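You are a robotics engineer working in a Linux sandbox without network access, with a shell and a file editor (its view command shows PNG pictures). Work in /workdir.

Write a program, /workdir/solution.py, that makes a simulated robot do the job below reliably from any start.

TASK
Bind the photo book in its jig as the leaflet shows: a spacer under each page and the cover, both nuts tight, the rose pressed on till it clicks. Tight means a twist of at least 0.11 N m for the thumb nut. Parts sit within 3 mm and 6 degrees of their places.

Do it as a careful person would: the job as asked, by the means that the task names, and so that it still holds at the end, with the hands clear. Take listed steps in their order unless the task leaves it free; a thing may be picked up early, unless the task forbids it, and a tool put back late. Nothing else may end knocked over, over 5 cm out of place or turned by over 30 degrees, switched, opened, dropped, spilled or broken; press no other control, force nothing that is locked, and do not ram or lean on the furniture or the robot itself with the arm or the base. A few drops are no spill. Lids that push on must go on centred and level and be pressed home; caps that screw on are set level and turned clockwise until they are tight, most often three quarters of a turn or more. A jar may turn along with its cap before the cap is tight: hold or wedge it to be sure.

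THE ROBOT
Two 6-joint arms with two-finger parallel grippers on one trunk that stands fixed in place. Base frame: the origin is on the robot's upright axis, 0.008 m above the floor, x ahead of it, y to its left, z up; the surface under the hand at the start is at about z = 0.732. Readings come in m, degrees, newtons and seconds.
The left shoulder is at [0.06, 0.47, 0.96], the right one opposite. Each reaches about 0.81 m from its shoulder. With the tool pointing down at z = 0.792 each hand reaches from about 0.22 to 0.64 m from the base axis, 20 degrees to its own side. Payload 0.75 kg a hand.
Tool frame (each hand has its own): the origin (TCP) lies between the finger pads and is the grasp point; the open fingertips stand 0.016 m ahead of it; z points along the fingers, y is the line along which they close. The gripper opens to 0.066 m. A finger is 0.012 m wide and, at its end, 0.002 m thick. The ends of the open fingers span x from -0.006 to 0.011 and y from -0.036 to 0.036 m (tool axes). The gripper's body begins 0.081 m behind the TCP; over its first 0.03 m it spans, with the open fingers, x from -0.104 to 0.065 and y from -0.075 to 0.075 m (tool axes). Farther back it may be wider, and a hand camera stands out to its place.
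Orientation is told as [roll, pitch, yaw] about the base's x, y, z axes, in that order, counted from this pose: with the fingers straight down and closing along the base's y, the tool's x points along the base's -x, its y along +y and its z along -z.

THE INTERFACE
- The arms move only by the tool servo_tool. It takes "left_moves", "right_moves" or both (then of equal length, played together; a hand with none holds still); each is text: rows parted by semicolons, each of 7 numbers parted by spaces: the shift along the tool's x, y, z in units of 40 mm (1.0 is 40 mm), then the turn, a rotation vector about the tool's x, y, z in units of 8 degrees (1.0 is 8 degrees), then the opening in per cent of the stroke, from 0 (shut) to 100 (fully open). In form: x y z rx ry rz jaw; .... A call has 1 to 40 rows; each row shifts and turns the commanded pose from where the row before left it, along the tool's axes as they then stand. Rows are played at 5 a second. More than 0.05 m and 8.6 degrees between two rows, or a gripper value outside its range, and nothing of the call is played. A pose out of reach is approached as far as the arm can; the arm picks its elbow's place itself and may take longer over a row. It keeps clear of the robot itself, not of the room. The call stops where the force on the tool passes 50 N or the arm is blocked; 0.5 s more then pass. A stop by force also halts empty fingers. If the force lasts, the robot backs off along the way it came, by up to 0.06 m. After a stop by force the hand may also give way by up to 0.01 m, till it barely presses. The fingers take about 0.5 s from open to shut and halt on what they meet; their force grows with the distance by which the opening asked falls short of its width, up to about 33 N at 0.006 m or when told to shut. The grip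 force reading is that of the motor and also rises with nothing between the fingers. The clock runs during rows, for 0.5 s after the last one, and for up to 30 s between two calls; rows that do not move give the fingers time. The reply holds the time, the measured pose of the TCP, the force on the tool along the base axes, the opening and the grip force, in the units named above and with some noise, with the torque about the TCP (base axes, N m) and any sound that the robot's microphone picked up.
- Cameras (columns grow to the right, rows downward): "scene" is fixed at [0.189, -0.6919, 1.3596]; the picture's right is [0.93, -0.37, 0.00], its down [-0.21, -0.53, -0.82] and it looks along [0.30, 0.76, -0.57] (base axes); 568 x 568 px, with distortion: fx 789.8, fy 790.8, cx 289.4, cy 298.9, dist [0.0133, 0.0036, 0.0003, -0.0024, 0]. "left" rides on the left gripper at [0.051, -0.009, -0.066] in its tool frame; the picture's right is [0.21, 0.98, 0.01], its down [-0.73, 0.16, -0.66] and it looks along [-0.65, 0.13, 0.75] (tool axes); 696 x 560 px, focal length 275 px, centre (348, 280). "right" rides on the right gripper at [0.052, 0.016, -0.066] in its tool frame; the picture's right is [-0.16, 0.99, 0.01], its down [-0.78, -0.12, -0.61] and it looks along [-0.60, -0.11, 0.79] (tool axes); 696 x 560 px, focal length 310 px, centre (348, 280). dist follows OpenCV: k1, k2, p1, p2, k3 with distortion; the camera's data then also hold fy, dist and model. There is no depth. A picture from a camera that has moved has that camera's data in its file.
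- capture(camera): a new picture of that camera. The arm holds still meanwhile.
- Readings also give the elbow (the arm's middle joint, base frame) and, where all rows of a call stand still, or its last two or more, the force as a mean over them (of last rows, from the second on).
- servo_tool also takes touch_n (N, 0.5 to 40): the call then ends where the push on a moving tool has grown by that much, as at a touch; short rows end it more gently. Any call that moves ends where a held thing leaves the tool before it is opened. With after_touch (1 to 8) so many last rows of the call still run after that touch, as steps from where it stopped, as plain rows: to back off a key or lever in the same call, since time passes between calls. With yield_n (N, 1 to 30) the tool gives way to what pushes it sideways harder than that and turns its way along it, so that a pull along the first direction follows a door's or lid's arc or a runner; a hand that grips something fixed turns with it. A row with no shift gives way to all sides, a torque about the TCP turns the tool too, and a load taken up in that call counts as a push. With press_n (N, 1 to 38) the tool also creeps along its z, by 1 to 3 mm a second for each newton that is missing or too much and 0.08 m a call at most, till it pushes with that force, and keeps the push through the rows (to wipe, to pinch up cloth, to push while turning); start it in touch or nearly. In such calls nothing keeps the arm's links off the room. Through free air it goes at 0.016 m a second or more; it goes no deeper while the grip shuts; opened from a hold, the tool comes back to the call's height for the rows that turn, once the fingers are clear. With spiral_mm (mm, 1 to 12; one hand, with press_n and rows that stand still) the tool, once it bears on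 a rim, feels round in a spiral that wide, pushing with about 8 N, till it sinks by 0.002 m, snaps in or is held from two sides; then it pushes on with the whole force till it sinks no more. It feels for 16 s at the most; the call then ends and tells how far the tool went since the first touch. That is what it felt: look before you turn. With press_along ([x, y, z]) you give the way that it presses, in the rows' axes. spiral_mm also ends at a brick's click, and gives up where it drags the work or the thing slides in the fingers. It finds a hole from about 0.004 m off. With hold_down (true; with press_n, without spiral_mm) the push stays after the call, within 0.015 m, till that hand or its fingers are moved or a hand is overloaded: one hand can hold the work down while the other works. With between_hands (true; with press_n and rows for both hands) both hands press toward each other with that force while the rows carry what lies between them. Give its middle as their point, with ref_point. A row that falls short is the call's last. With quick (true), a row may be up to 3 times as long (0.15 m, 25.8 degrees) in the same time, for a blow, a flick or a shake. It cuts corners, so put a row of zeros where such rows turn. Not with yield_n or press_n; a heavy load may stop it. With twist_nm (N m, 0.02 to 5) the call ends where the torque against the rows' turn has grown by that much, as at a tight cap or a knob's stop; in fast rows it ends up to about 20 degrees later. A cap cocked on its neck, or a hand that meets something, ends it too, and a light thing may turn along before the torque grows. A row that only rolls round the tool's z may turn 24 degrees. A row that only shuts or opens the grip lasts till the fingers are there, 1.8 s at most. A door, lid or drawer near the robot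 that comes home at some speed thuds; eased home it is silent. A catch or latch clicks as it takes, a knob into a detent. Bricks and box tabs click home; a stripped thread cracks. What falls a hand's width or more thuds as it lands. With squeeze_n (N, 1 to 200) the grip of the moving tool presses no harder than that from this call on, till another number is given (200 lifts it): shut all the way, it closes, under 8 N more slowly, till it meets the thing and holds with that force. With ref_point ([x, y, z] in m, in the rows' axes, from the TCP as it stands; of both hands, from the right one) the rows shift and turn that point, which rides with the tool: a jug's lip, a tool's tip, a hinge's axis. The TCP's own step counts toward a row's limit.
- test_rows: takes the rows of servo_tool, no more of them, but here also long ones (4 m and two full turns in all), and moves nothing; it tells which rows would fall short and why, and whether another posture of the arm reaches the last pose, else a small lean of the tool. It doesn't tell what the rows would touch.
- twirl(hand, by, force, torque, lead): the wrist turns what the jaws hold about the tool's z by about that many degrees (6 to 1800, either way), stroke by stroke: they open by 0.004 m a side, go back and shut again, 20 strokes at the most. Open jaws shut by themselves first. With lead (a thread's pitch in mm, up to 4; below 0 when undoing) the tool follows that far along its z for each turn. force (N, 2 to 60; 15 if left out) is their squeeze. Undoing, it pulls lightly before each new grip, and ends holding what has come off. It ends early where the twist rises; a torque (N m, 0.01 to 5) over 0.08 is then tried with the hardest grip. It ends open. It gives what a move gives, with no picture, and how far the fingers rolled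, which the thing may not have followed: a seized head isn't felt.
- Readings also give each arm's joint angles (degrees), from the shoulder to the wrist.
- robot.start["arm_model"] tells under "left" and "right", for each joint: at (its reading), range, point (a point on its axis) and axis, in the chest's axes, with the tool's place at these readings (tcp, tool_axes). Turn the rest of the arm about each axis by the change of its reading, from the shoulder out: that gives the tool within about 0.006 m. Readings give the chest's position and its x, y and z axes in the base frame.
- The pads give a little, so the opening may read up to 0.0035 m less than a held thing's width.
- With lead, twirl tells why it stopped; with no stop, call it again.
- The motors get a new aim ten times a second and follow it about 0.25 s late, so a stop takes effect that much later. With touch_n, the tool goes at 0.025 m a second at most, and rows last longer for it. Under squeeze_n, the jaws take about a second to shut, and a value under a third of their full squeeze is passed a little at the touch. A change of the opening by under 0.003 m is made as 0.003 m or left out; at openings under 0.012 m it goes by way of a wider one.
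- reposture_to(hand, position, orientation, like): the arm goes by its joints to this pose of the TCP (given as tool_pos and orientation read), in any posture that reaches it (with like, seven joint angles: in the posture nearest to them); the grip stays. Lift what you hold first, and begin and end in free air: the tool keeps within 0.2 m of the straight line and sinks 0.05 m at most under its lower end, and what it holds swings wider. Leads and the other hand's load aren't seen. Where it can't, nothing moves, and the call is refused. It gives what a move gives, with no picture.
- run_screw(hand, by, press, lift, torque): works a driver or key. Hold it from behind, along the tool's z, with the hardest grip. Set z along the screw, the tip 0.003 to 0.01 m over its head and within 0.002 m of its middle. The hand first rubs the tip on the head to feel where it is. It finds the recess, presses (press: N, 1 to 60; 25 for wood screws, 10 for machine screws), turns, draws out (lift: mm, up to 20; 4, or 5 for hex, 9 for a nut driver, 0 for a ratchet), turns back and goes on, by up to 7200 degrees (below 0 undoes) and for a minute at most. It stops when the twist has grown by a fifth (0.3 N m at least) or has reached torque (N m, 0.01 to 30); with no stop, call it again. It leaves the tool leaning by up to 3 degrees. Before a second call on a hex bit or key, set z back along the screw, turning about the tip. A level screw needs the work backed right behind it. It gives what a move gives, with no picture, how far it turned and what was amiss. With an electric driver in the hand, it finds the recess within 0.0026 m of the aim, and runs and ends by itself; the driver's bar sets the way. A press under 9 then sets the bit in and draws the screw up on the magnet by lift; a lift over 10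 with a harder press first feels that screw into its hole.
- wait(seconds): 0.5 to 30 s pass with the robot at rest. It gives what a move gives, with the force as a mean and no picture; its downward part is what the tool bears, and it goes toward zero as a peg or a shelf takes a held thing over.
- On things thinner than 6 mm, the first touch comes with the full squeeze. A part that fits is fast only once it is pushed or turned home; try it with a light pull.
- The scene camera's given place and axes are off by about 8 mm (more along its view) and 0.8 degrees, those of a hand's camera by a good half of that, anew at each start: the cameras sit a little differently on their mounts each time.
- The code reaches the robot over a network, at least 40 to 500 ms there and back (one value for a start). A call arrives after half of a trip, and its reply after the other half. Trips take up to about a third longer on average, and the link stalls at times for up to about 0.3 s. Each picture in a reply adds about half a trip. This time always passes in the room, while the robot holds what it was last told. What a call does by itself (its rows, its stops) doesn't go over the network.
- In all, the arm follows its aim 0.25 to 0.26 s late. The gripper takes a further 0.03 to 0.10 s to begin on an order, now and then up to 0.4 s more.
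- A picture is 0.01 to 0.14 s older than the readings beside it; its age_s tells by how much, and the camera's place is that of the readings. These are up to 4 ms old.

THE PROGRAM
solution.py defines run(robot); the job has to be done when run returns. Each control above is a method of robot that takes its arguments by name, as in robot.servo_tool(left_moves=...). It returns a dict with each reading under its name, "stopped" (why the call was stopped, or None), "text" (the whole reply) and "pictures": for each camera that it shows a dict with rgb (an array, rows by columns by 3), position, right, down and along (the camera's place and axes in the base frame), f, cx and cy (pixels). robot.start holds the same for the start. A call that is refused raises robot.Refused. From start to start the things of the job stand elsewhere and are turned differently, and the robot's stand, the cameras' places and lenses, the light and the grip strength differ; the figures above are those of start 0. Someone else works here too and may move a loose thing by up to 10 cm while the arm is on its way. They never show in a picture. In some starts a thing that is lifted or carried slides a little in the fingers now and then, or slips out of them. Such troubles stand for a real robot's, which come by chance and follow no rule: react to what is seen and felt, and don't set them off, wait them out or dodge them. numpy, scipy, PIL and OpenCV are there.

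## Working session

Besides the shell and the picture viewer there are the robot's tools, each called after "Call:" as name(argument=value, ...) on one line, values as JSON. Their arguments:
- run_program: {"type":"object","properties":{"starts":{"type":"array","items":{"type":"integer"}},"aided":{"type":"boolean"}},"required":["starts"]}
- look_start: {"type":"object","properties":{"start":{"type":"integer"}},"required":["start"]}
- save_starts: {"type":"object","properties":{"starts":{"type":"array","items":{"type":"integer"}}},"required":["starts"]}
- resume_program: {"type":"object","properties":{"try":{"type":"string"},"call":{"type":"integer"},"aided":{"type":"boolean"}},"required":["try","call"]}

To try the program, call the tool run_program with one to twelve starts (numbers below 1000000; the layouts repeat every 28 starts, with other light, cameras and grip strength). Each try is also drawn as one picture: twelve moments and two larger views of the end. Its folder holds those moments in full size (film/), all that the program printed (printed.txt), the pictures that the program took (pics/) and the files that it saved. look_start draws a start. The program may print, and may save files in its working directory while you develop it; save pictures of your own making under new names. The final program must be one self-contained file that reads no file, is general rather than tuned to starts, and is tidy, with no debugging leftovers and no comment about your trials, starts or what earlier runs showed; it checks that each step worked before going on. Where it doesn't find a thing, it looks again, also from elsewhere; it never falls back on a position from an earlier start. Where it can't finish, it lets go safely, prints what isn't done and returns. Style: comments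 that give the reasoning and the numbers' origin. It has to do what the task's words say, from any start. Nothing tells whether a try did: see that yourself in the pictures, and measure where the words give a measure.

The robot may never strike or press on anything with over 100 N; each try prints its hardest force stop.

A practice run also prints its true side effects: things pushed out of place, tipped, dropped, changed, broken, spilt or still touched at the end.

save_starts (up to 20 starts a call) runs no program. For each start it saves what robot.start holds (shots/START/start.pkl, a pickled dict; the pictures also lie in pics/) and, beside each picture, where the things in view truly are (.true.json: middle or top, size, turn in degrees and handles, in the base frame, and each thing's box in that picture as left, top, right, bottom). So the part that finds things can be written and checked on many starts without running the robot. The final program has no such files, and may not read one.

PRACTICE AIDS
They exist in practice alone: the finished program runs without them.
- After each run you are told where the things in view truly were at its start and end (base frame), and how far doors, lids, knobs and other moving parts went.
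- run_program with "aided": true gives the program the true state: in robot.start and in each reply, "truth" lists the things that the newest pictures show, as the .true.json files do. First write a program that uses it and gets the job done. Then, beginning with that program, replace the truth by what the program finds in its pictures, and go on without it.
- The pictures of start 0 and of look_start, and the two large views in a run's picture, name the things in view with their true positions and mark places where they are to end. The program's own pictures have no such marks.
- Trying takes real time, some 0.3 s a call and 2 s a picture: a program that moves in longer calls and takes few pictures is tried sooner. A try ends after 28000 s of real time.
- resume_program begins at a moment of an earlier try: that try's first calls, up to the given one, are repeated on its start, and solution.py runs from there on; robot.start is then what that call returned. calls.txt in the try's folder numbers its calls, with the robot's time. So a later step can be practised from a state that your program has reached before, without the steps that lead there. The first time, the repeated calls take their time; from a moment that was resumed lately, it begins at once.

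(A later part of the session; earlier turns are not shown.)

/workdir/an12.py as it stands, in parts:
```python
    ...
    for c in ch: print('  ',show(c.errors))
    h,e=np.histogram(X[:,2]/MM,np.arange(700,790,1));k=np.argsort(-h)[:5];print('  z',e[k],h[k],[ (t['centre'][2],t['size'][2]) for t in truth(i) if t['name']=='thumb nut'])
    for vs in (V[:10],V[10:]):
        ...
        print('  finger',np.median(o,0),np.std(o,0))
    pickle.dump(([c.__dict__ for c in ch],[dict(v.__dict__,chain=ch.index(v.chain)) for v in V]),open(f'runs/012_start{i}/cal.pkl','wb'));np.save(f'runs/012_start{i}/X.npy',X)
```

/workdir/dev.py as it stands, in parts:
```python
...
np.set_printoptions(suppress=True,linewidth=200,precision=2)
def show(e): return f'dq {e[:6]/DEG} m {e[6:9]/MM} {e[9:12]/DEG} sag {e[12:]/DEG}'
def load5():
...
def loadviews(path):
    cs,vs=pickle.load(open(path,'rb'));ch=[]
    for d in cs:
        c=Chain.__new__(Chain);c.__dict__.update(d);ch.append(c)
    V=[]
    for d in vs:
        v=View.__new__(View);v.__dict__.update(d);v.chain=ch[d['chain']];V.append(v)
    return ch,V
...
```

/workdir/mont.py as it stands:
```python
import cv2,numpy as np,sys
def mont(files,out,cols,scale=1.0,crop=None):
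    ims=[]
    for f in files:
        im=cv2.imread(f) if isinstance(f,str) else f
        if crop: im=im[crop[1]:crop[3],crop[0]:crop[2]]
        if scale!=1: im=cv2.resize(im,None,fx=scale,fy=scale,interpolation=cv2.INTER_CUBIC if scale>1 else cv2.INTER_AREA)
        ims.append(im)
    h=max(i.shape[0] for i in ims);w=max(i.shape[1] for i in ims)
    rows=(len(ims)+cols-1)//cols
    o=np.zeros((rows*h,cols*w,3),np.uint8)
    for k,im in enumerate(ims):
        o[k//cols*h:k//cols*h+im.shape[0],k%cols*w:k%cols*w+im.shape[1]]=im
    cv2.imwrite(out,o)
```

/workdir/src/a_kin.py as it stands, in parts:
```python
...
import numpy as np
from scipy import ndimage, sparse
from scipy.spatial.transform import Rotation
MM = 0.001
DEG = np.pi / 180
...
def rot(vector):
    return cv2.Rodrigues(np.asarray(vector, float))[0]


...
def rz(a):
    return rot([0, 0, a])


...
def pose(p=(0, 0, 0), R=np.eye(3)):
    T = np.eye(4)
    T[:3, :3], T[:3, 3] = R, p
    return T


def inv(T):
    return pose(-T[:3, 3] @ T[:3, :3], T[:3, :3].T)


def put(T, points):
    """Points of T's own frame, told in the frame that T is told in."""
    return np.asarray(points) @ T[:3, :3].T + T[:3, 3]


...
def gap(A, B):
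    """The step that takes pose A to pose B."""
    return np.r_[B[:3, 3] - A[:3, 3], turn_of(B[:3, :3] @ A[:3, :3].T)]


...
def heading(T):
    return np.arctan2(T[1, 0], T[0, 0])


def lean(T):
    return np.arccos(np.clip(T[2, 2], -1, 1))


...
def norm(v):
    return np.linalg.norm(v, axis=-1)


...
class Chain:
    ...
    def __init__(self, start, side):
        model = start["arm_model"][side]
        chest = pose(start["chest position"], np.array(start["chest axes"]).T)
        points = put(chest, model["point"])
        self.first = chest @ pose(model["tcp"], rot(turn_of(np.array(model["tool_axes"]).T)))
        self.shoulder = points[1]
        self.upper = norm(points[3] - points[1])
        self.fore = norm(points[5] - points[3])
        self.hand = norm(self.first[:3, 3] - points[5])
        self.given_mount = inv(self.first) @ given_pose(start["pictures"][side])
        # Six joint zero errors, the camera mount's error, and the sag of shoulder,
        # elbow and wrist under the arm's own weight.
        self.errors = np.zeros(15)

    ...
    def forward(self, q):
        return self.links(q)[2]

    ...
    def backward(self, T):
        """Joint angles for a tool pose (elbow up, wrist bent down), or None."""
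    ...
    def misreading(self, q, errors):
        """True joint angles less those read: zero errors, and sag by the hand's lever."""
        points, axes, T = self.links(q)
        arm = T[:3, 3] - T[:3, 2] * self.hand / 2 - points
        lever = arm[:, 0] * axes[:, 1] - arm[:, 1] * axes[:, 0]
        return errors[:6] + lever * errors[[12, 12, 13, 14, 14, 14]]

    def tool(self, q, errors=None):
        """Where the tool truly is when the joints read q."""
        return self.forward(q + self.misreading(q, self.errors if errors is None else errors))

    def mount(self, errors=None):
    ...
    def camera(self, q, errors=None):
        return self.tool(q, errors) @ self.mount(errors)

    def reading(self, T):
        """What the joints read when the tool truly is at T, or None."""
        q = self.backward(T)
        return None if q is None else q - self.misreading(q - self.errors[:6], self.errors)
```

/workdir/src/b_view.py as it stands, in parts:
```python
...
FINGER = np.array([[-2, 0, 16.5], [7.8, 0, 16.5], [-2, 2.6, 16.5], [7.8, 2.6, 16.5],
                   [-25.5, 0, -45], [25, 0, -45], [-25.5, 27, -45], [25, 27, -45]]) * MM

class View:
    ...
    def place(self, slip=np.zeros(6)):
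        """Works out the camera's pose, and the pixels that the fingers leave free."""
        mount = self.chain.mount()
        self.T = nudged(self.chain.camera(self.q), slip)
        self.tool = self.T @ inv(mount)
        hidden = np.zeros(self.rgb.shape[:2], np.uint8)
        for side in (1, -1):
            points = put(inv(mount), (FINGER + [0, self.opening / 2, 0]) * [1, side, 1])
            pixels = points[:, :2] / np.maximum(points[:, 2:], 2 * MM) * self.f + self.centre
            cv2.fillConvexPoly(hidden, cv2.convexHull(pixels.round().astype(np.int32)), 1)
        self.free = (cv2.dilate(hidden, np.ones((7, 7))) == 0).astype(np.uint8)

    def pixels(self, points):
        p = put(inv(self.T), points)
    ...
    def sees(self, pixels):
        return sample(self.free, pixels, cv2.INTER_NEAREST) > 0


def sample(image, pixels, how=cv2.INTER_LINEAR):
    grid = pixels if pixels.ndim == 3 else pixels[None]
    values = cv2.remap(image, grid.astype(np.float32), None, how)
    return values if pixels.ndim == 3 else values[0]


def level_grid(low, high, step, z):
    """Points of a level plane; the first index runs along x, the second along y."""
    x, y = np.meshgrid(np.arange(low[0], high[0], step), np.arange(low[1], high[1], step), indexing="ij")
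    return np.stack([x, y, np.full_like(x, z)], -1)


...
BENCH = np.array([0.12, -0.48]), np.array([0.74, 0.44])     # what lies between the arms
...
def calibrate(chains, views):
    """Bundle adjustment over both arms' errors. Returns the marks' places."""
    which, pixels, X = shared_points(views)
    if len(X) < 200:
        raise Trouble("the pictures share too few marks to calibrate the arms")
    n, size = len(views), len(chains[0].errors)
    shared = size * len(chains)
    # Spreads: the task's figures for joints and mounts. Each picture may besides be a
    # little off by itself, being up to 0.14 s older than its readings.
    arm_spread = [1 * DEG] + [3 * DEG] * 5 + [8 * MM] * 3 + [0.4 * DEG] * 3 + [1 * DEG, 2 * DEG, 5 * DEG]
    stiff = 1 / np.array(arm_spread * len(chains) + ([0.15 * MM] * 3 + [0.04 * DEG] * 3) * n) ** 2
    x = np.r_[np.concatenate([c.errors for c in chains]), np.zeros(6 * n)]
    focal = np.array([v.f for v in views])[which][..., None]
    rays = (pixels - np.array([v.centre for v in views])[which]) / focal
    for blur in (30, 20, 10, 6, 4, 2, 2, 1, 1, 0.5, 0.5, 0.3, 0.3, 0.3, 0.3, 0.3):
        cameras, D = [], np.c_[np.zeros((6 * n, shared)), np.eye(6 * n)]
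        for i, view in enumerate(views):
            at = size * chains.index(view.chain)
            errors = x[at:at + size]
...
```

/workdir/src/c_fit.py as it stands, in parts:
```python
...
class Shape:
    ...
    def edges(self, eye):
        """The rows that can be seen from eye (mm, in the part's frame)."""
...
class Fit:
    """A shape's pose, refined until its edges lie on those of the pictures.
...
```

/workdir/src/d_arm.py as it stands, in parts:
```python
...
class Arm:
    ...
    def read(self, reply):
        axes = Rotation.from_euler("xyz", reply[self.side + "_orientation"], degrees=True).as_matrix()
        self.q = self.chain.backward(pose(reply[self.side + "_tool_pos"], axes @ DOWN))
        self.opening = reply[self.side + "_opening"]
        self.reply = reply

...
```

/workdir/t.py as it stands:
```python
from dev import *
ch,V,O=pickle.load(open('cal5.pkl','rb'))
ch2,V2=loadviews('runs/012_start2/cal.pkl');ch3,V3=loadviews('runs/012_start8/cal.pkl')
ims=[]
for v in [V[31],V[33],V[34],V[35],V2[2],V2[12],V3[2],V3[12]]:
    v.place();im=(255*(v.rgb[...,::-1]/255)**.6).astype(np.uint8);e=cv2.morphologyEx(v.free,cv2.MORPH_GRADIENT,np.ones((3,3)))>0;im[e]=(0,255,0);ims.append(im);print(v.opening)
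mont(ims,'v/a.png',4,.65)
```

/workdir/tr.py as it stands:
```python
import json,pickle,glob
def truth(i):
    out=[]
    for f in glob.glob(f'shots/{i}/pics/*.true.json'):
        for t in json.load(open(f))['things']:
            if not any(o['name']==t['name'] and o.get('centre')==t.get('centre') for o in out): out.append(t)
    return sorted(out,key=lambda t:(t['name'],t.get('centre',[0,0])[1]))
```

View /workdir/v/a.png

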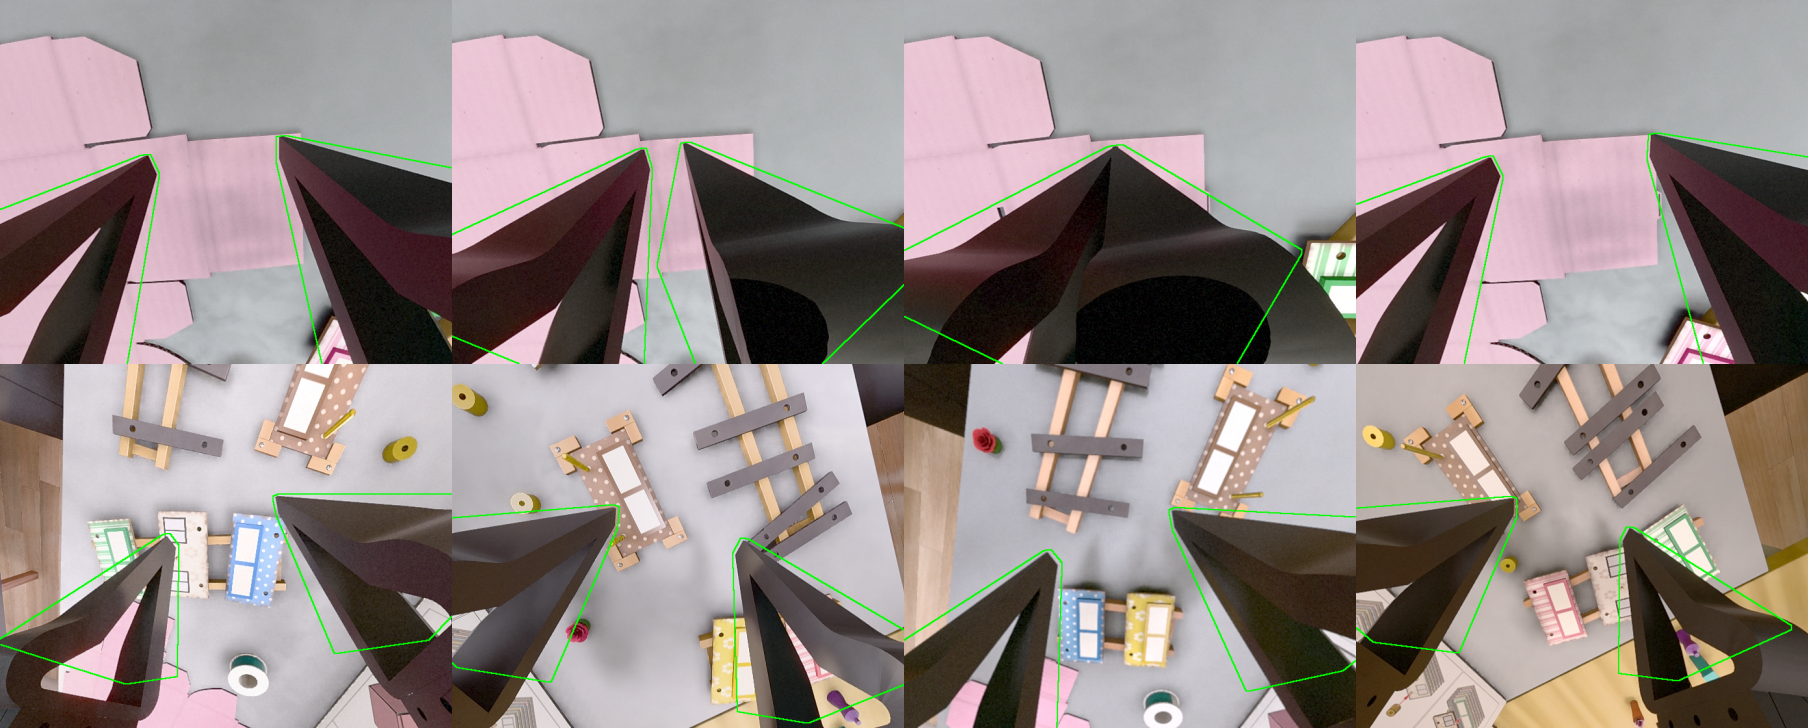

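```bash
cd /workdir && python - <<'E'
s=open('src/b_view.py').read()
s=s.replace('''[-25.5, 0, -45], [25, 0, -45], [-25.5, 27, -45], [25, 27, -45]]) * MM''','''[-41, 10, -85], [21, 6, -45], [-41, 48, -85], [21, 29, -45]]) * MM''')
open('src/b_view.py','w').write(s)
E
python t.py
cat > src/g_seek.py <<'E'


# ----------------------------------------------------------------------------- seeking

def edge_field(rgb, usable, blur):
    """Each pixel's edge as a complex number: twice the normal's angle, and a length that
    nears 1 for any clear edge. Exposure and colour cast then hardly matter, and prints
    such as dots cancel out along a line."""
    image = np.sqrt(rgb.astype(np.float32) + 10)
    slope = cv2.Sobel(image, -1, 1, 0) + 1j * cv2.Sobel(image, -1, 0, 1)
    field = (slope ** 2).sum(-1) / ((abs(slope) ** 2).sum(-1) + 10) * cv2.erode(usable, np.ones((3, 3)))
    return cv2.GaussianBlur(np.dstack([field.real, field.imag]).astype(np.float32), (0, 0), blur)


def sightings(views, shape, scale, z, turns):
    """Level poses at height z where one picture by itself shows the shape, the best first."""
    size, step, found = 256, 2 * MM, []
    rows, stencils = shape.rows[(shape.rows[:, 10] >= 0) & (shape.rows[:, 2] < 5)], []
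    for turn in turns:
        points, out = rows[:, :3] @ rz(turn).T * scale * MM / step, rows[:, 6:9] @ rz(turn).T
        stencil = np.zeros((size, size), np.complex64)
        np.add.at(stencil, tuple(points[:, :2].round().astype(int).T), (out[:, 1] + 1j * out[:, 0]) ** 2 / len(rows))
        stencils.append(np.conj(fft.fft2(stencil)))
    stencils = np.array(stencils)
    for view in views:
        low = view.T[:2, 3] - size * step / 2
        grid = level_grid(low, low + (size - 0.5) * step, step, z)
        pixels = view.pixels(grid)
        smooth = cv2.GaussianBlur(view.rgb, (0, 0), 0.35 * step * view.f / (view.T[2, 3] - z))
        field = edge_field(sample(smooth, pixels), view.sees(pixels).astype(np.uint8), 0.6)
        match = fft.ifft2(fft.fft2(field[..., 0] + 1j * field[..., 1]) * stencils).real
        best = match.max(0) * np.all((grid[..., :2] > BENCH[0]) & (grid[..., :2] < BENCH[1]), -1)
        for i, j in np.argwhere((best == ndimage.maximum_filter(best, 9)) & (best > 0.25)):
            found.append((best[i, j], view.T[:3, 3], pose(grid[i, j], rz(turns[match[:, i, j].argmax()]))))
    return sorted(found, key=lambda f: -f[0])


def settle(views, shape, T, scale, spread, ray):
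    """Random search near T for the pose that suits all pictures; a Fit can finish from there.

    spread is along and about the part's axes; ray is a further doubt, along a line of sight.
    """
    dice = np.random.default_rng(0)
    steps = dice.normal(size=(400, 6)) * spread
    steps[:, :3] += dice.normal(size=(400, 1)) * (ray @ T[:3, :3])
    outlines = [shape.edges(put(inv(T), v.T[:3, 3]) / MM)[::1 + len(shape.rows) // 80] for v in views]
    for _ in range(9):
        R = T[:3, :3] @ Rotation.from_rotvec(steps[:, 3:]).as_matrix()
        score = np.zeros(len(steps))
        for view, rows in zip(views, outlines):
            at, ahead = (view.pixels((rows[:, :3] + d) @ R.swapaxes(1, 2) * scale * MM + put(T, steps[:, None, :3]))
                         for d in (0, rows[:, 3:6]))
            normal = (ahead - at) @ [1j, -1]
            score += ((sample(view.field, at) @ [1, -1j]) * normal ** 2).real.__truediv__(abs(normal) ** 2 + 1e-9).mean(1)
        best = steps[np.argsort(-score)[:25]]
        steps = np.r_[best, dice.multivariate_normal(np.zeros(6), 0.6 * np.cov(best.T), 175, check_valid="ignore") + np.tile(best, (7, 1))]
    return T @ pose(best[0, :3], rot(best[0, 3:]))


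def nearest(views, T, count=8):
    """The pictures that show a place best."""
    showing = [v for v in views if v.sees(v.pixels(T[None, :3, 3]))[0]]
    return sorted(showing, key=lambda v: norm(v.T[:3, 3] - T[:3, 3]))[:count]
E
sed -i 's/from scipy import ndimage, sparse/from scipy import fft, ndimage, sparse/' src/a_kin.py
cat > t2.py <<'E'
from dev import *
from tr import truth
i=int(sys.argv[1])
ch,V=loadviews(f'runs/012_start{i}/cal.pkl');tr=truth(i);table=[t for t in tr if t['name']=='thumb nut'][0]['foot_top_z'][0]
for v in V:
    v.place(gap(v.chain.camera(v.q),v.T));v.field=edge_field(v.rgb,v.free,1.5)
for k,z,turns in (('back',3,np.arange(-130,-50,3)),('page',12,np.arange(0,360,4)),('cover',12,np.arange(0,360,4)),('spacer',12,np.arange(0,180,3)),('nut',12,[0])):
    t=time.time();S=sightings(V,SHAPES[k],.97,table+z*MM,np.array(turns)*DEG);print(k,len(S),'%.1fs'%(time.time()-t));got=[];n=0
    for sc,eye,T in S:
        ray=(T[:3,3]-eye)/norm(T[:3,3]-eye)
        if any(norm(np.cross(g[:3,3]-eye,ray))<.008 for g in got): continue
        vs=nearest(V,T);t=time.time()
        if len(vs)<2: continue
        sp=np.array([3*MM,2*MM,2*MM,(30 if k=='spacer' else 3)*DEG,4*DEG,2*DEG])
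        T2=settle(vs,SHAPES[k],T,.97,sp,ray*7*MM);f=Fit(vs,SHAPES[k],T2,.97,[.005]*3+[.1]*3+[.03],(2,1.5,1,.7))
        b=min(tr,key=lambda t:norm(t['centre']-f.T[:3,3]))
        print('   %.2f'%sc,f.T[:3,3]/MM,'yaw %.0f lean %.0f s %.3f q %.2f n %d'%(heading(f.T)/DEG,lean(f.T)/DEG,f.scale,f.quality,len(vs)),b['name'],(f.T[:3,3]-b['centre'])/MM,'%.2fs'%(time.time()-t))
        got.append(f.T if f.quality>.75 else T);n+=1
        if n>{'page':6,'spacer':9,'nut':7}.get(k,2): break
E
python t2.py 1; python t2.py 3
```

```text
0.054
0.0161
0.0
0.066
0.066
0.066
0.0659
0.0659
back 196 0.5s
   0.65 [ 416.28 -179.11  757.26] yaw -83 lean 1 s 0.984 q 0.71 n 8 book page [ 1.28 -5.11 -1.74] 0.15s
   0.59 [316.53 197.92 755.95] yaw -95 lean 1 s 0.986 q 0.70 n 7 book page [ 4.53 -5.08 -2.05] 0.14s
   0.57 [485.16  30.72 746.66] yaw -84 lean 0 s 0.985 q 0.87 n 8 rose button [-85.84  58.72  -6.34] 0.15s
page 168 1.1s
   0.62 [ 502.11 -160.48  756.96] yaw 97 lean 1 s 0.986 q 0.88 n 8 book page [ 1.11 -6.48 -2.04] 0.11s
   0.60 [ 416.31 -179.22  756.93] yaw -83 lean 0 s 0.987 q 0.91 n 8 book page [ 1.31 -5.22 -2.07] 0.11s
   0.60 [316.49 197.95 755.84] yaw -95 lean 1 s 0.986 q 0.88 n 7 book page [ 4.49 -5.05 -2.16] 0.10s
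   0.53 [492.29 169.62 756.18] yaw -105 lean 0 s 0.986 q 0.89 n 8 book page [ 4.29 -6.38 -1.82] 0.12s
   0.51 [485.11  30.73 746.72] yaw -83 lean 0 s 0.985 q 0.86 n 8 rose button [-85.89  58.73  -6.28] 0.12s
   0.50 [ 521.76 -158.1   757.14] yaw -83 lean 1 s 0.987 q 0.64 n 8 book page [20.76 -4.1  -1.86] 0.12s
   0.46 [296.84 199.75 756.13] yaw 85 lean 1 s 0.985 q 0.61 n 7 book page [-15.16  -3.25  -1.87] 0.10s
cover 77 1.0s
   0.62 [403.48 185.11 755.97] yaw -113 lean 1 s 0.985 q 0.93 n 8 book cover [ 4.48 -5.89 -3.03] 0.14s
   0.40 [ 416.57 -179.05  757.03] yaw -83 lean 1 s 0.985 q 0.50 n 8 book page [ 1.57 -5.05 -1.97] 0.13s
   0.39 [386.49 192.35 756.14] yaw 67 lean 0 s 0.985 q 0.67 n 7 book cover [-12.51   1.35  -2.86] 0.12s
spacer 373 0.7s
   0.60 [326.47 -48.68 757.82] yaw 1 lean 1 s 0.980 q 0.88 n 8 spacer strip [ 2.47 -4.68  0.82] 0.09s
   0.58 [308.16 105.61 747.29] yaw 4 lean 3 s 0.981 q 0.89 n 8 spacer strip [ 4.16 -4.39  0.29] 0.09s
   0.53 [327.23 -17.78 758.13] yaw 12 lean 0 s 0.979 q 0.85 n 8 spacer strip [ 3.23 -4.78  1.13] 0.09s
   0.53 [321.79  65.03 757.69] yaw 5 lean 0 s 0.980 q 0.90 n 8 spacer strip [ 3.79 -4.97  0.69] 0.09s
   0.52 [323.41   3.38 758.04] yaw 13 lean 1 s 0.980 q 0.82 n 8 spacer strip [ 3.41 -4.62  1.04] 0.09s
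   0.44 [422.34 177.52 755.19] yaw 67 lean 1 s 0.995 q 0.35 n 8 book cover [ 23.34 -13.48  -3.81] 0.09s
   0.44 [ 482.46 -163.33  755.73] yaw 97 lean 10 s 0.997 q 0.41 n 8 book page [-18.54  -9.33  -3.27] 0.09s
   0.41 [ 381.76 -177.06  755.07] yaw 100 lean 15 s 0.975 q 0.33 n 8 book page [-33.24  -3.06  -3.93] 0.09s
   0.38 [339.18   6.97 757.95] yaw 13 lean 0 s 0.974 q 0.44 n 8 spacer strip [19.18 -1.03  0.95] 0.09s
   0.37 [337.23 195.94 756.02] yaw 84 lean 5 s 0.989 q 0.45 n 8 book page [25.23 -7.06 -1.98] 0.09s
nut 382 0.2s
   0.70 [574.45 -34.73 757.09] yaw 1 lean 1 s 0.996 q 0.69 n 8 rose button [ 3.45 -6.73  4.09] 0.08s
   0.69 [568.01 172.11 755.28] yaw 2 lean 1 s 0.951 q 0.96 n 8 thumb nut [ 4.01 -6.89  4.28] 0.08s
   0.66 [ 571.82 -115.49  755.34] yaw -3 lean 1 s 0.955 q 0.92 n 8 thumb nut [ 1.82 -7.49  4.34] 0.08s
   0.59 [300.75 355.59 770.19] yaw -11 lean 5 s 0.981 q 0.58 n 4 book page [-11.25 152.59  12.19] 0.04s
   0.59 [ 501.35 -291.61  761.78] yaw 19 lean 12 s 1.002 q 0.43 n 7 pink mailer left inner wall [112.35  -3.61  14.78] 0.07s
   0.53 [301.28 354.78 746.33] yaw 0 lean 15 s 1.049 q 0.53 n 5 book page [-10.72 151.78 -11.67] 0.05s
   0.48 [390.37 384.7  768.27] yaw -4 lean 3 s 0.963 q 0.67 n 5 book cover [ -8.63 193.7    9.27] 0.05s
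   0.46 [392.98 377.89 747.16] yaw 5 lean 17 s 0.969 q 0.42 n 5 book cover [ -6.02 186.89 -11.84] 0.06s
back 157 0.4s
   0.63 [497.42 212.99 746.39] yaw -105 lean 1 s 0.994 q 0.75 n 8 book page [-1.58 -1.01 -0.61] 0.16s
   0.62 [ 397.08 -171.85  742.91] yaw -87 lean 1 s 1.000 q 0.75 n 8 book page [-1.92 -0.85 -3.09] 0.16s
   0.59 [581.81 199.43 746.31] yaw -105 lean 0 s 0.996 q 0.77 n 7 book page [-1.19 -0.57 -0.69] 0.14s
page 194 1.1s
   0.61 [ 397.08 -171.87  742.92] yaw -87 lean 0 s 1.000 q 0.92 n 8 book page [-1.92 -0.87 -3.08] 0.11s
   0.60 [497.48 213.12 746.21] yaw -105 lean 1 s 0.996 q 0.93 n 8 book page [-1.52 -0.88 -0.79] 0.11s
   0.56 [ 309.37 -163.77  742.91] yaw 88 lean 0 s 1.001 q 0.89 n 8 book page [-2.63 -0.77 -3.09] 0.12s
   0.52 [581.85 199.48 746.17] yaw -105 lean 0 s 0.997 q 0.92 n 7 book page [-1.15 -0.52 -0.83] 0.11s
   0.50 [454.05  12.87 735.02] yaw -92 lean 0 s 1.001 q 0.88 n 8 book back board [ -1.95  -0.13 -20.98] 0.12s
   0.43 [ 377.65 -172.66  742.68] yaw 93 lean 10 s 0.994 q 0.52 n 8 board rest [17.65 -5.66  5.68] 0.11s
   0.42 [ 329.44 -164.39  742.93] yaw -92 lean 0 s 1.001 q 0.68 n 8 book page [17.44 -1.39 -3.07] 0.12s
cover 71 1.1s
   0.60 [400.76 233.55 745.98] yaw 75 lean 0 s 0.997 q 0.95 n 6 book cover [-1.24 -0.45 -1.02] 0.10s
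   0.39 [497.83 212.76 746.  ] yaw -105 lean 0 s 0.987 q 0.57 n 8 book page [-1.17 -1.24 -1.  ] 0.14s
   0.38 [ 397.07 -171.91  742.67] yaw -87 lean 1 s 1.001 q 0.48 n 8 book page [-1.93 -0.91 -3.33] 0.14s
spacer 454 0.7s
   0.59 [268.19 -62.97 739.32] yaw 171 lean 43 s 0.995 q 0.90 n 8 spacer strip [-2.81 -0.97 -0.68] 0.09s
   0.58 [301.1  149.27 745.7 ] yaw 175 lean 0 s 0.992 q 0.97 n 7 spacer strip [-1.9   0.27  1.7 ] 0.08s
   0.57 [290.05  21.79 744.84] yaw 162 lean 0 s 1.000 q 0.93 n 8 spacer strip [-1.95 -0.21  0.84] 0.09s
   0.54 [276.06 -13.25 743.06] yaw 170 lean 8 s 0.999 q 0.91 n 8 spacer strip [-2.94 -0.25  0.06] 0.09s
   0.51 [299.43 107.21 745.54] yaw 166 lean 1 s 0.994 q 0.95 n 8 spacer strip [-1.57  0.21  1.54] 0.09s
   0.44 [381.72 238.2  746.47] yaw 75 lean 2 s 0.978 q 0.34 n 5 book cover [-20.28   4.2   -0.53] 0.06s
   0.42 [ 290.02 -162.75  743.18] yaw 88 lean 11 s 0.995 q 0.49 n 8 book page [-21.98   0.25  -2.82] 0.09s
   0.42 [263.85 -55.18 739.15] yaw 171 lean 97 s 0.973 q 0.53 n 8 spacer strip [-7.15  6.82 -0.85] 0.09s
   0.41 [ 417.32 -170.9   743.3 ] yaw 93 lean 6 s 1.004 q 0.42 n 8 book page [18.32  0.1  -2.7 ] 0.09s
   0.38 [340.17  26.16 734.92] yaw 90 lean 78 s 0.946 q 0.46 n 8 board rest [ 23.17 -27.84  -3.08] 0.09s
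nut 393 0.2s
   0.75 [500.26 -97.83 743.39] yaw -4 lean 1 s 0.992 q 0.96 n 8 thumb nut [-1.74 -0.83  4.39] 0.08s
   0.71 [ 491.68 -202.72  742.67] yaw -4 lean 1 s 0.993 q 0.92 n 8 thumb nut [-2.32 -0.72  3.67] 0.08s
   0.71 [423.36 117.58 746.62] yaw 2 lean 8 s 1.013 q 0.70 n 8 rose button [-0.64 -1.42  5.62] 0.08s
   0.50 [391.07 315.24 759.06] yaw -2 lean 3 s 0.959 q 0.64 n 6 book cover [-10.93  81.24  12.06] 0.06s
   0.50 [648.6  -87.   772.73] yaw -3 lean 11 s 0.972 q 0.63 n 7 thumb nut [146.6   10.    33.73] 0.07s
   0.50 [321.97 125.19 743.01] yaw 3 lean 9 s 1.006 q 0.28 n 8 spacer strip [20.97 18.19 -0.99] 0.08s
   0.49 [ 441.54 -338.36  746.62] yaw -27 lean 11 s 0.966 q 0.49 n 5 thumb nut [ -52.46 -136.36    7.62] 0.05s
   0.47 [500.78 -97.33 739.51] yaw 7 lean 4 s 1.002 q 0.56 n 8 thumb nut [-1.22 -0.33  0.51] 0.08s
```

View /workdir/v/a.png

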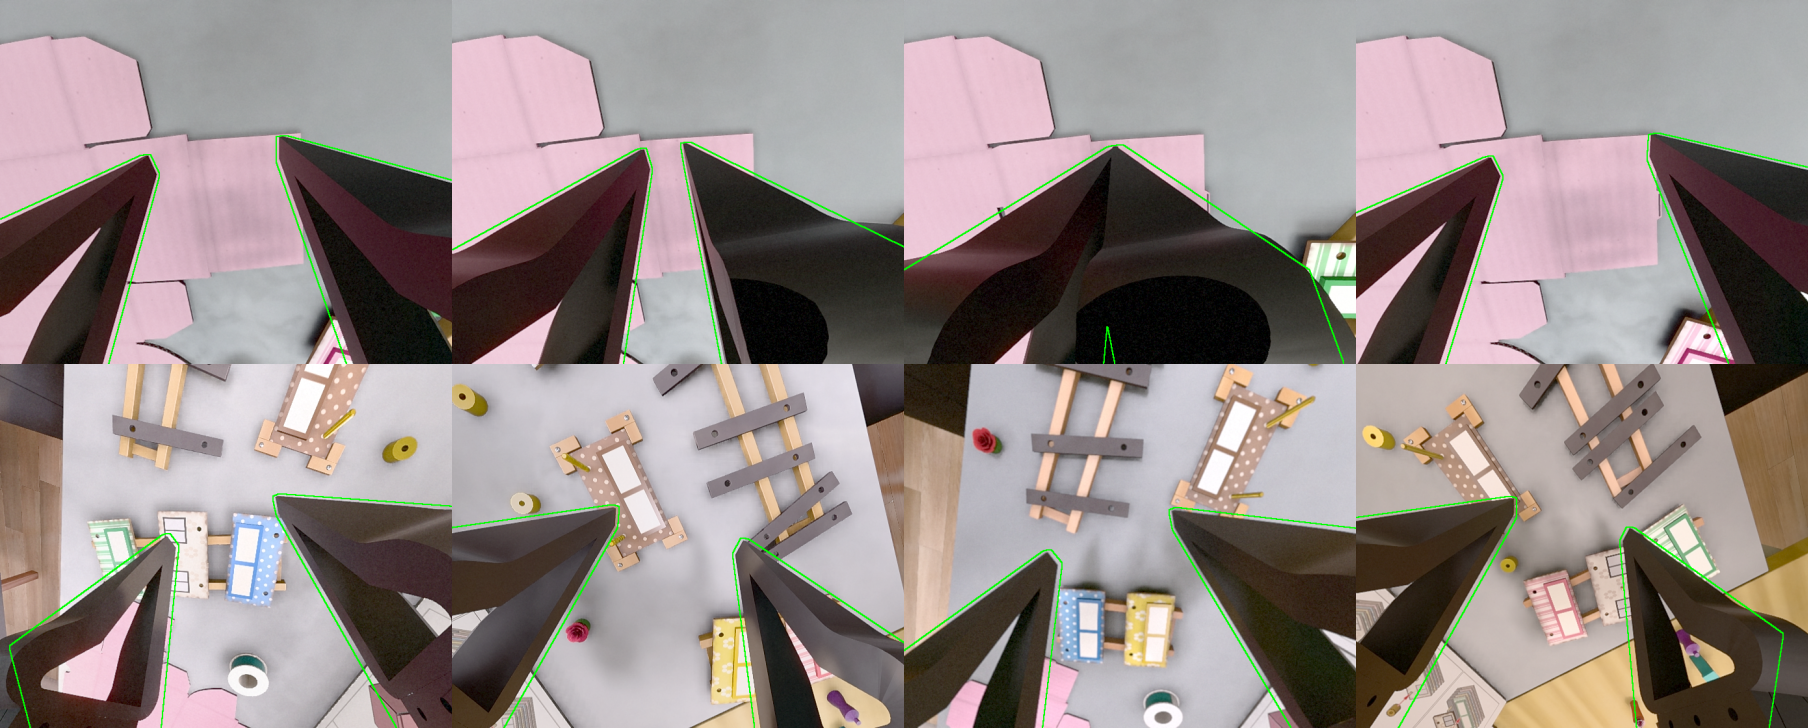

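```bash
cd /workdir && sed -i 's/^P=np.array.*/P=np.array([-1.965, 7.768, 2.611, 0.126, 17.133, -0.383, 0.113, 0.199, 0.442])/' an12.py && python - <<'E'
s=open('src/a_kin.py').read()
s=s.replace('''        # Six joint zero errors, the camera mount's error, and the sag of shoulder,
        # elbow and wrist under the arm's own weight.
        self.errors = np.zeros(15)''','''        # Six joint zero errors, the camera mount's error, the sag of shoulder, elbow and
        # wrist under the arm's own weight, and a shift of the whole arm.
        self.errors = np.zeros(18)''')
s=s.replace('''        return self.forward(q + self.misreading(q, self.errors if errors is None else errors))
''','''        errors = self.errors if errors is None else errors
        return pose(errors[15:]) @ self.forward(q + self.misreading(q, errors))
''')
s=s.replace('''        q = self.backward(T)
        return None if q''','''        q = self.backward(pose(-self.errors[15:]) @ T)
        return None if q''')
open('src/a_kin.py','w').write(s)
s=open('src/b_view.py').read()
s=s.replace("[1 * DEG, 2 * DEG, 5 * DEG]\n","[1 * DEG, 2 * DEG, 5 * DEG] + [3 * MM] * 3\n")
s=s.replace("[21, 29, -45]]) * MM","[22, 29, -45], [19, 22, -26]]) * MM")
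open('src/b_view.py','w').write(s)
s=open('dev.py').read()
s=s.replace("sag {e[12:]/DEG}","sag {e[12:15]/DEG} sh {e[15:]/MM}").replace("c.__dict__.update(d);ch.append(c)","c.__dict__.update(d);c.errors=np.r_[c.errors,np.zeros(18)][:18];ch.append(c)")
open('dev.py','w').write(s)
E
python an12.py
```

```text
1 3958 8.0s [302, 285]
   dq [-0.58 -0.08  0.44  0.16  0.14  2.97] m [ 1.01  2.31 -3.98] [-0.15 -0.32  0.05] sag [-0.29  0.36  2.13] sh [ 0.08 -2.39  1.59]
   dq [ 0.43  0.01  0.17 -3.36 -2.23  1.8 ] m [-2.63 -4.5  -0.92] [ 0.03 -0.    0.04] sag [-0.29  0.01  0.84] sh [-0.08  2.39 -1.59]
  z [755 756 754 745 746] [751 597 520 260 260] [(0.751, 0.012), (0.751, 0.012)]
  finger [-0.21  0.02  0.28  0.98] [0.02 0.02 0.08 0.01]
  finger [ 0.53 -0.48 -1.24  0.96] [0.05 0.03 0.13 0.07]
2 3414 8.1s [251, 291]
   dq [ 0.06  0.07 -0.24  0.47 -0.41  1.35] m [-0.29  3.49  5.04] [ 0.12 -0.18  0.02] sag [-0.19  0.72 -1.15] sh [-0.45 -1.73 -0.66]
   dq [ 0.75  0.01  0.   -2.    0.51 -1.19] m [ 0.59 -0.7   3.18] [-0.12  0.39 -0.02] sag [-0.15  0.31 -0.13] sh [0.45 1.73 0.66]
  z [762 761 751 752 763] [991 347 246 239 197] [(0.755, 0.012), (0.755, 0.012)]
  finger [ 0.16 -0.25 -0.9   0.95] [0.03 0.02 0.04 0.04]
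  finger [-0.15  0.06 -0.3   0.96] [0.02 0.01 0.04 0.07]
3 3790 8.2s [317, 277]
   dq [ 0.66 -0.19  0.73 -2.52  0.01  2.09] m [ 1.91 -3.78  6.82] [-0.31 -0.11  0.05] sag [ 0.08 -0.24 -0.03] sh [ 0.01  1.23 -1.52]
   dq [-0.69  0.32 -0.01  1.61 -0.04 -1.8 ] m [ 2.66  3.98 -0.17] [ 0.11  0.48 -0.04] sag [-0.33  0.52  0.49] sh [-0.01 -1.23  1.52]
  z [745 746 742 743 737] [523 453 358 223 212] [(0.739, 0.012), (0.739, 0.012)]
  finger [ 0.37  0.19 -1.    0.92] [0.02 0.02 0.05 0.05]
  finger [ 0.28  0.04 -0.7   0.97] [0.02 0.03 0.04 0.03]
5 4069 8.7s [252, 304]
   dq [ 0.01 -0.37  0.05 -0.55  1.97 -2.86] m [ 1.16 -3.25  3.13] [ 0.2  -0.49 -0.04] sag [ 0.03  0.46 -1.96] sh [-0.28 -1.   -0.79]
   dq [ 0.5  -0.44  0.28 -2.32  1.09 -4.77] m [-2.42  0.7   3.05] [ 0.71 -0.65 -0.09] sag [ 0.04 -0.51 -1.31] sh [0.28 1.   0.79]
  z [755 745 756 754 749] [789 486 356 313 255] [(0.745, 0.011), (0.745, 0.011)]
  finger [ 0.19 -0.02 -1.51  0.98] [0.02 0.02 0.06 0.02]
  finger [ 0.4  -0.15 -1.25  0.96] [0.01 0.01 0.03 0.02]
8 5154 8.8s [261, 264]
   dq [ 0.5   0.43 -0.19 -2.25 -0.66  1.06] m [-5.17 -2.53 11.06] [0.11 0.01 0.02] sag [-0.13  1.09 -0.09] sh [0.06 0.8  0.53]
   dq [-0.6   0.28  0.14  1.08 -1.73  3.56] m [ 3.1   0.71 -1.51] [ 0.25 -0.45  0.06] sag [ 0.14 -0.09  0.16] sh [-0.06 -0.8  -0.53]
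  z [747 746 748 749 737] [935 734 573 509 333] [(0.744, 0.011), (0.744, 0.011)]
  finger [ 0.38 -0.25 -1.34  0.97] [0.03 0.02 0.05 0.07]
  finger [ 0.5   0.03 -0.88  0.97] [0.03 0.02 0.04 0.05]
13 2549 8.7s [316, 305]
   dq [ 0.56  0.25 -0.76  0.2  -0.49 -0.63] m [ 4.48 -3.35 -8.55] [-0.08  0.12 -0.  ] sag [ 0.11 -0.19  0.11] sh [-0.16  0.31 -0.16]
   dq [-0.27 -0.22  0.45  2.59  0.92 -3.65] m [-4.36  3.57 -1.17] [ 0.21  0.07 -0.07] sag [ 0.14  0.05 -0.3 ] sh [ 0.16 -0.31  0.16]
  z [752 742 751 743 753] [378 257 192 147 138] [(0.745, 0.012), (0.745, 0.012)]
  finger [ 0.42 -0.45 -1.15  0.98] [0.03 0.03 0.06 0.02]
  finger [ 0.45 -0.3  -0.81  0.97] [0.01 0.01 0.02 0.01]
```

```bash
cd /workdir && python - <<'E'
s=open('src/b_view.py').read()
s=s.replace('''        self.free = (cv2.dilate(hidden, np.ones((7, 7))) == 0).astype(np.uint8)
''','''        self.free = (cv2.dilate(hidden, np.ones((7, 7))) == 0).astype(np.uint8)
        self.field = edge_field(self.rgb, self.free, 1.5)
''')
open('src/b_view.py','w').write(s)
E
python t2.py 2 | grep -E "q 0.[89]|^[a-z]"; python t2.py 5 | grep -E "q 0.[89]|^[a-z]"
```

```text
back 144 0.4s
page 165 1.1s
   0.63 [ 498.17 -131.28  762.11] yaw -76 lean 0 s 0.972 q 0.93 n 8 book page [ 0.17  0.72 -0.89] 0.11s
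   0.59 [459.58 256.66 762.7 ] yaw -114 lean 0 s 0.971 q 0.94 n 7 book page [-1.42  0.66 -0.3 ] 0.10s
   0.57 [369.95 276.97 762.31] yaw -98 lean 0 s 0.974 q 0.92 n 5 book page [-2.05  0.97 -0.69] 0.07s
   0.52 [ 340.95 -194.09  762.34] yaw 114 lean 0 s 0.973 q 0.92 n 7 book page [-0.05 -0.09 -0.66] 0.10s
   0.46 [494.21  43.15 751.93] yaw -89 lean 0 s 0.973 q 0.93 n 8 thumb nut [-83.79  30.15  -3.07] 0.11s
cover 77 1.0s
   0.62 [ 420.83 -154.97  762.39] yaw -71 lean 0 s 0.970 q 0.97 n 8 book cover [-0.17  0.03 -0.61] 0.13s
spacer 399 0.7s
   0.64 [343.51 153.18 762.36] yaw 9 lean 0 s 0.970 q 0.95 n 8 spacer strip [-1.49  1.18  1.36] 0.09s
   0.62 [364.34  74.7  762.42] yaw 177 lean 0 s 0.969 q 0.95 n 8 spacer strip [-0.66  0.7   1.42] 0.09s
   0.57 [347.6  126.31 762.63] yaw 17 lean 2 s 0.969 q 0.90 n 8 spacer strip [-1.4   0.31  1.63] 0.09s
   0.56 [372.86 -38.35 762.13] yaw 9 lean 10 s 0.970 q 0.94 n 8 spacer strip [-0.14  0.65  2.13] 0.09s
   0.54 [359.31  30.44 762.39] yaw 176 lean 1 s 0.968 q 0.96 n 8 spacer strip [-0.69  0.44  1.39] 0.09s
nut 386 0.2s
   0.66 [575.06 -75.93 760.11] yaw -8 lean 0 s 0.954 q 0.98 n 8 thumb nut [0.06 1.07 5.11] 0.09s
   0.66 [577.81  14.54 760.3 ] yaw -3 lean 1 s 0.961 q 0.99 n 8 thumb nut [-0.19  1.54  5.3 ] 0.09s
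   0.51 [575.06 -75.94 760.13] yaw 8 lean 0 s 0.955 q 0.98 n 8 thumb nut [0.06 1.06 5.13] 0.08s
back 178 0.4s
   0.61 [461.55  22.61 745.57] yaw -86 lean 0 s 0.946 q 0.90 n 8 spacer strip [123.55  21.61  -6.43] 0.17s
page 166 1.1s
   0.62 [ 457.59 -162.77  755.51] yaw 114 lean 0 s 0.944 q 0.92 n 8 book page [-6.41 -1.77  1.51] 0.11s
   0.58 [312.62 247.45 755.15] yaw 96 lean 0 s 0.945 q 0.90 n 6 book page [-4.38 -1.55  2.15] 0.09s
   0.58 [ 372.97 -166.34  755.41] yaw 110 lean 0 s 0.945 q 0.90 n 8 book page [-6.03 -1.34  1.41] 0.12s
   0.57 [474.73 210.32 755.87] yaw 91 lean 0 s 0.946 q 0.93 n 8 book page [-4.27 -1.68  2.87] 0.11s
   0.47 [461.53  22.62 745.62] yaw -86 lean 0 s 0.946 q 0.90 n 8 spacer strip [123.53  21.62  -6.38] 0.12s
cover 89 1.0s
   0.58 [392.28 253.2  755.68] yaw -89 lean 0 s 0.943 q 0.95 n 7 book cover [-3.72 -1.8   2.68] 0.13s
spacer 362 0.7s
   0.60 [330.43  63.99 756.42] yaw 7 lean 0 s 0.942 q 0.93 n 8 spacer strip [-5.57 -1.01  4.42] 0.09s
   0.58 [339.74 -32.41 756.12] yaw 18 lean 1 s 0.943 q 0.91 n 8 spacer strip [-5.26 -1.41  4.12] 0.10s
   0.58 [315.3  130.38 756.41] yaw 23 lean 1 s 0.941 q 0.94 n 8 spacer strip [-4.7  -0.62  4.41] 0.10s
   0.56 [332.29   0.1  756.16] yaw 177 lean 1 s 0.942 q 0.91 n 8 spacer strip [-5.71 -0.9   4.16] 0.09s
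   0.56 [353.94 -56.14 756.1 ] yaw 28 lean 0 s 0.943 q 0.90 n 8 spacer strip [-6.06 -1.14  4.1 ] 0.09s
nut 426 0.2s
   0.69 [ 266.02 -252.18  752.62] yaw -16 lean 0 s 0.929 q 0.97 n 7 thumb nut [-6.98 -1.18  7.62] 0.07s
   0.68 [571.86 -69.63 753.98] yaw 3 lean 1 s 0.918 q 0.97 n 8 thumb nut [-6.14 -2.63  8.98] 0.08s
   0.51 [571.87 -69.64 753.98] yaw -15 lean 1 s 0.920 q 0.97 n 8 thumb nut [-6.13 -2.64  8.98] 0.08s
```

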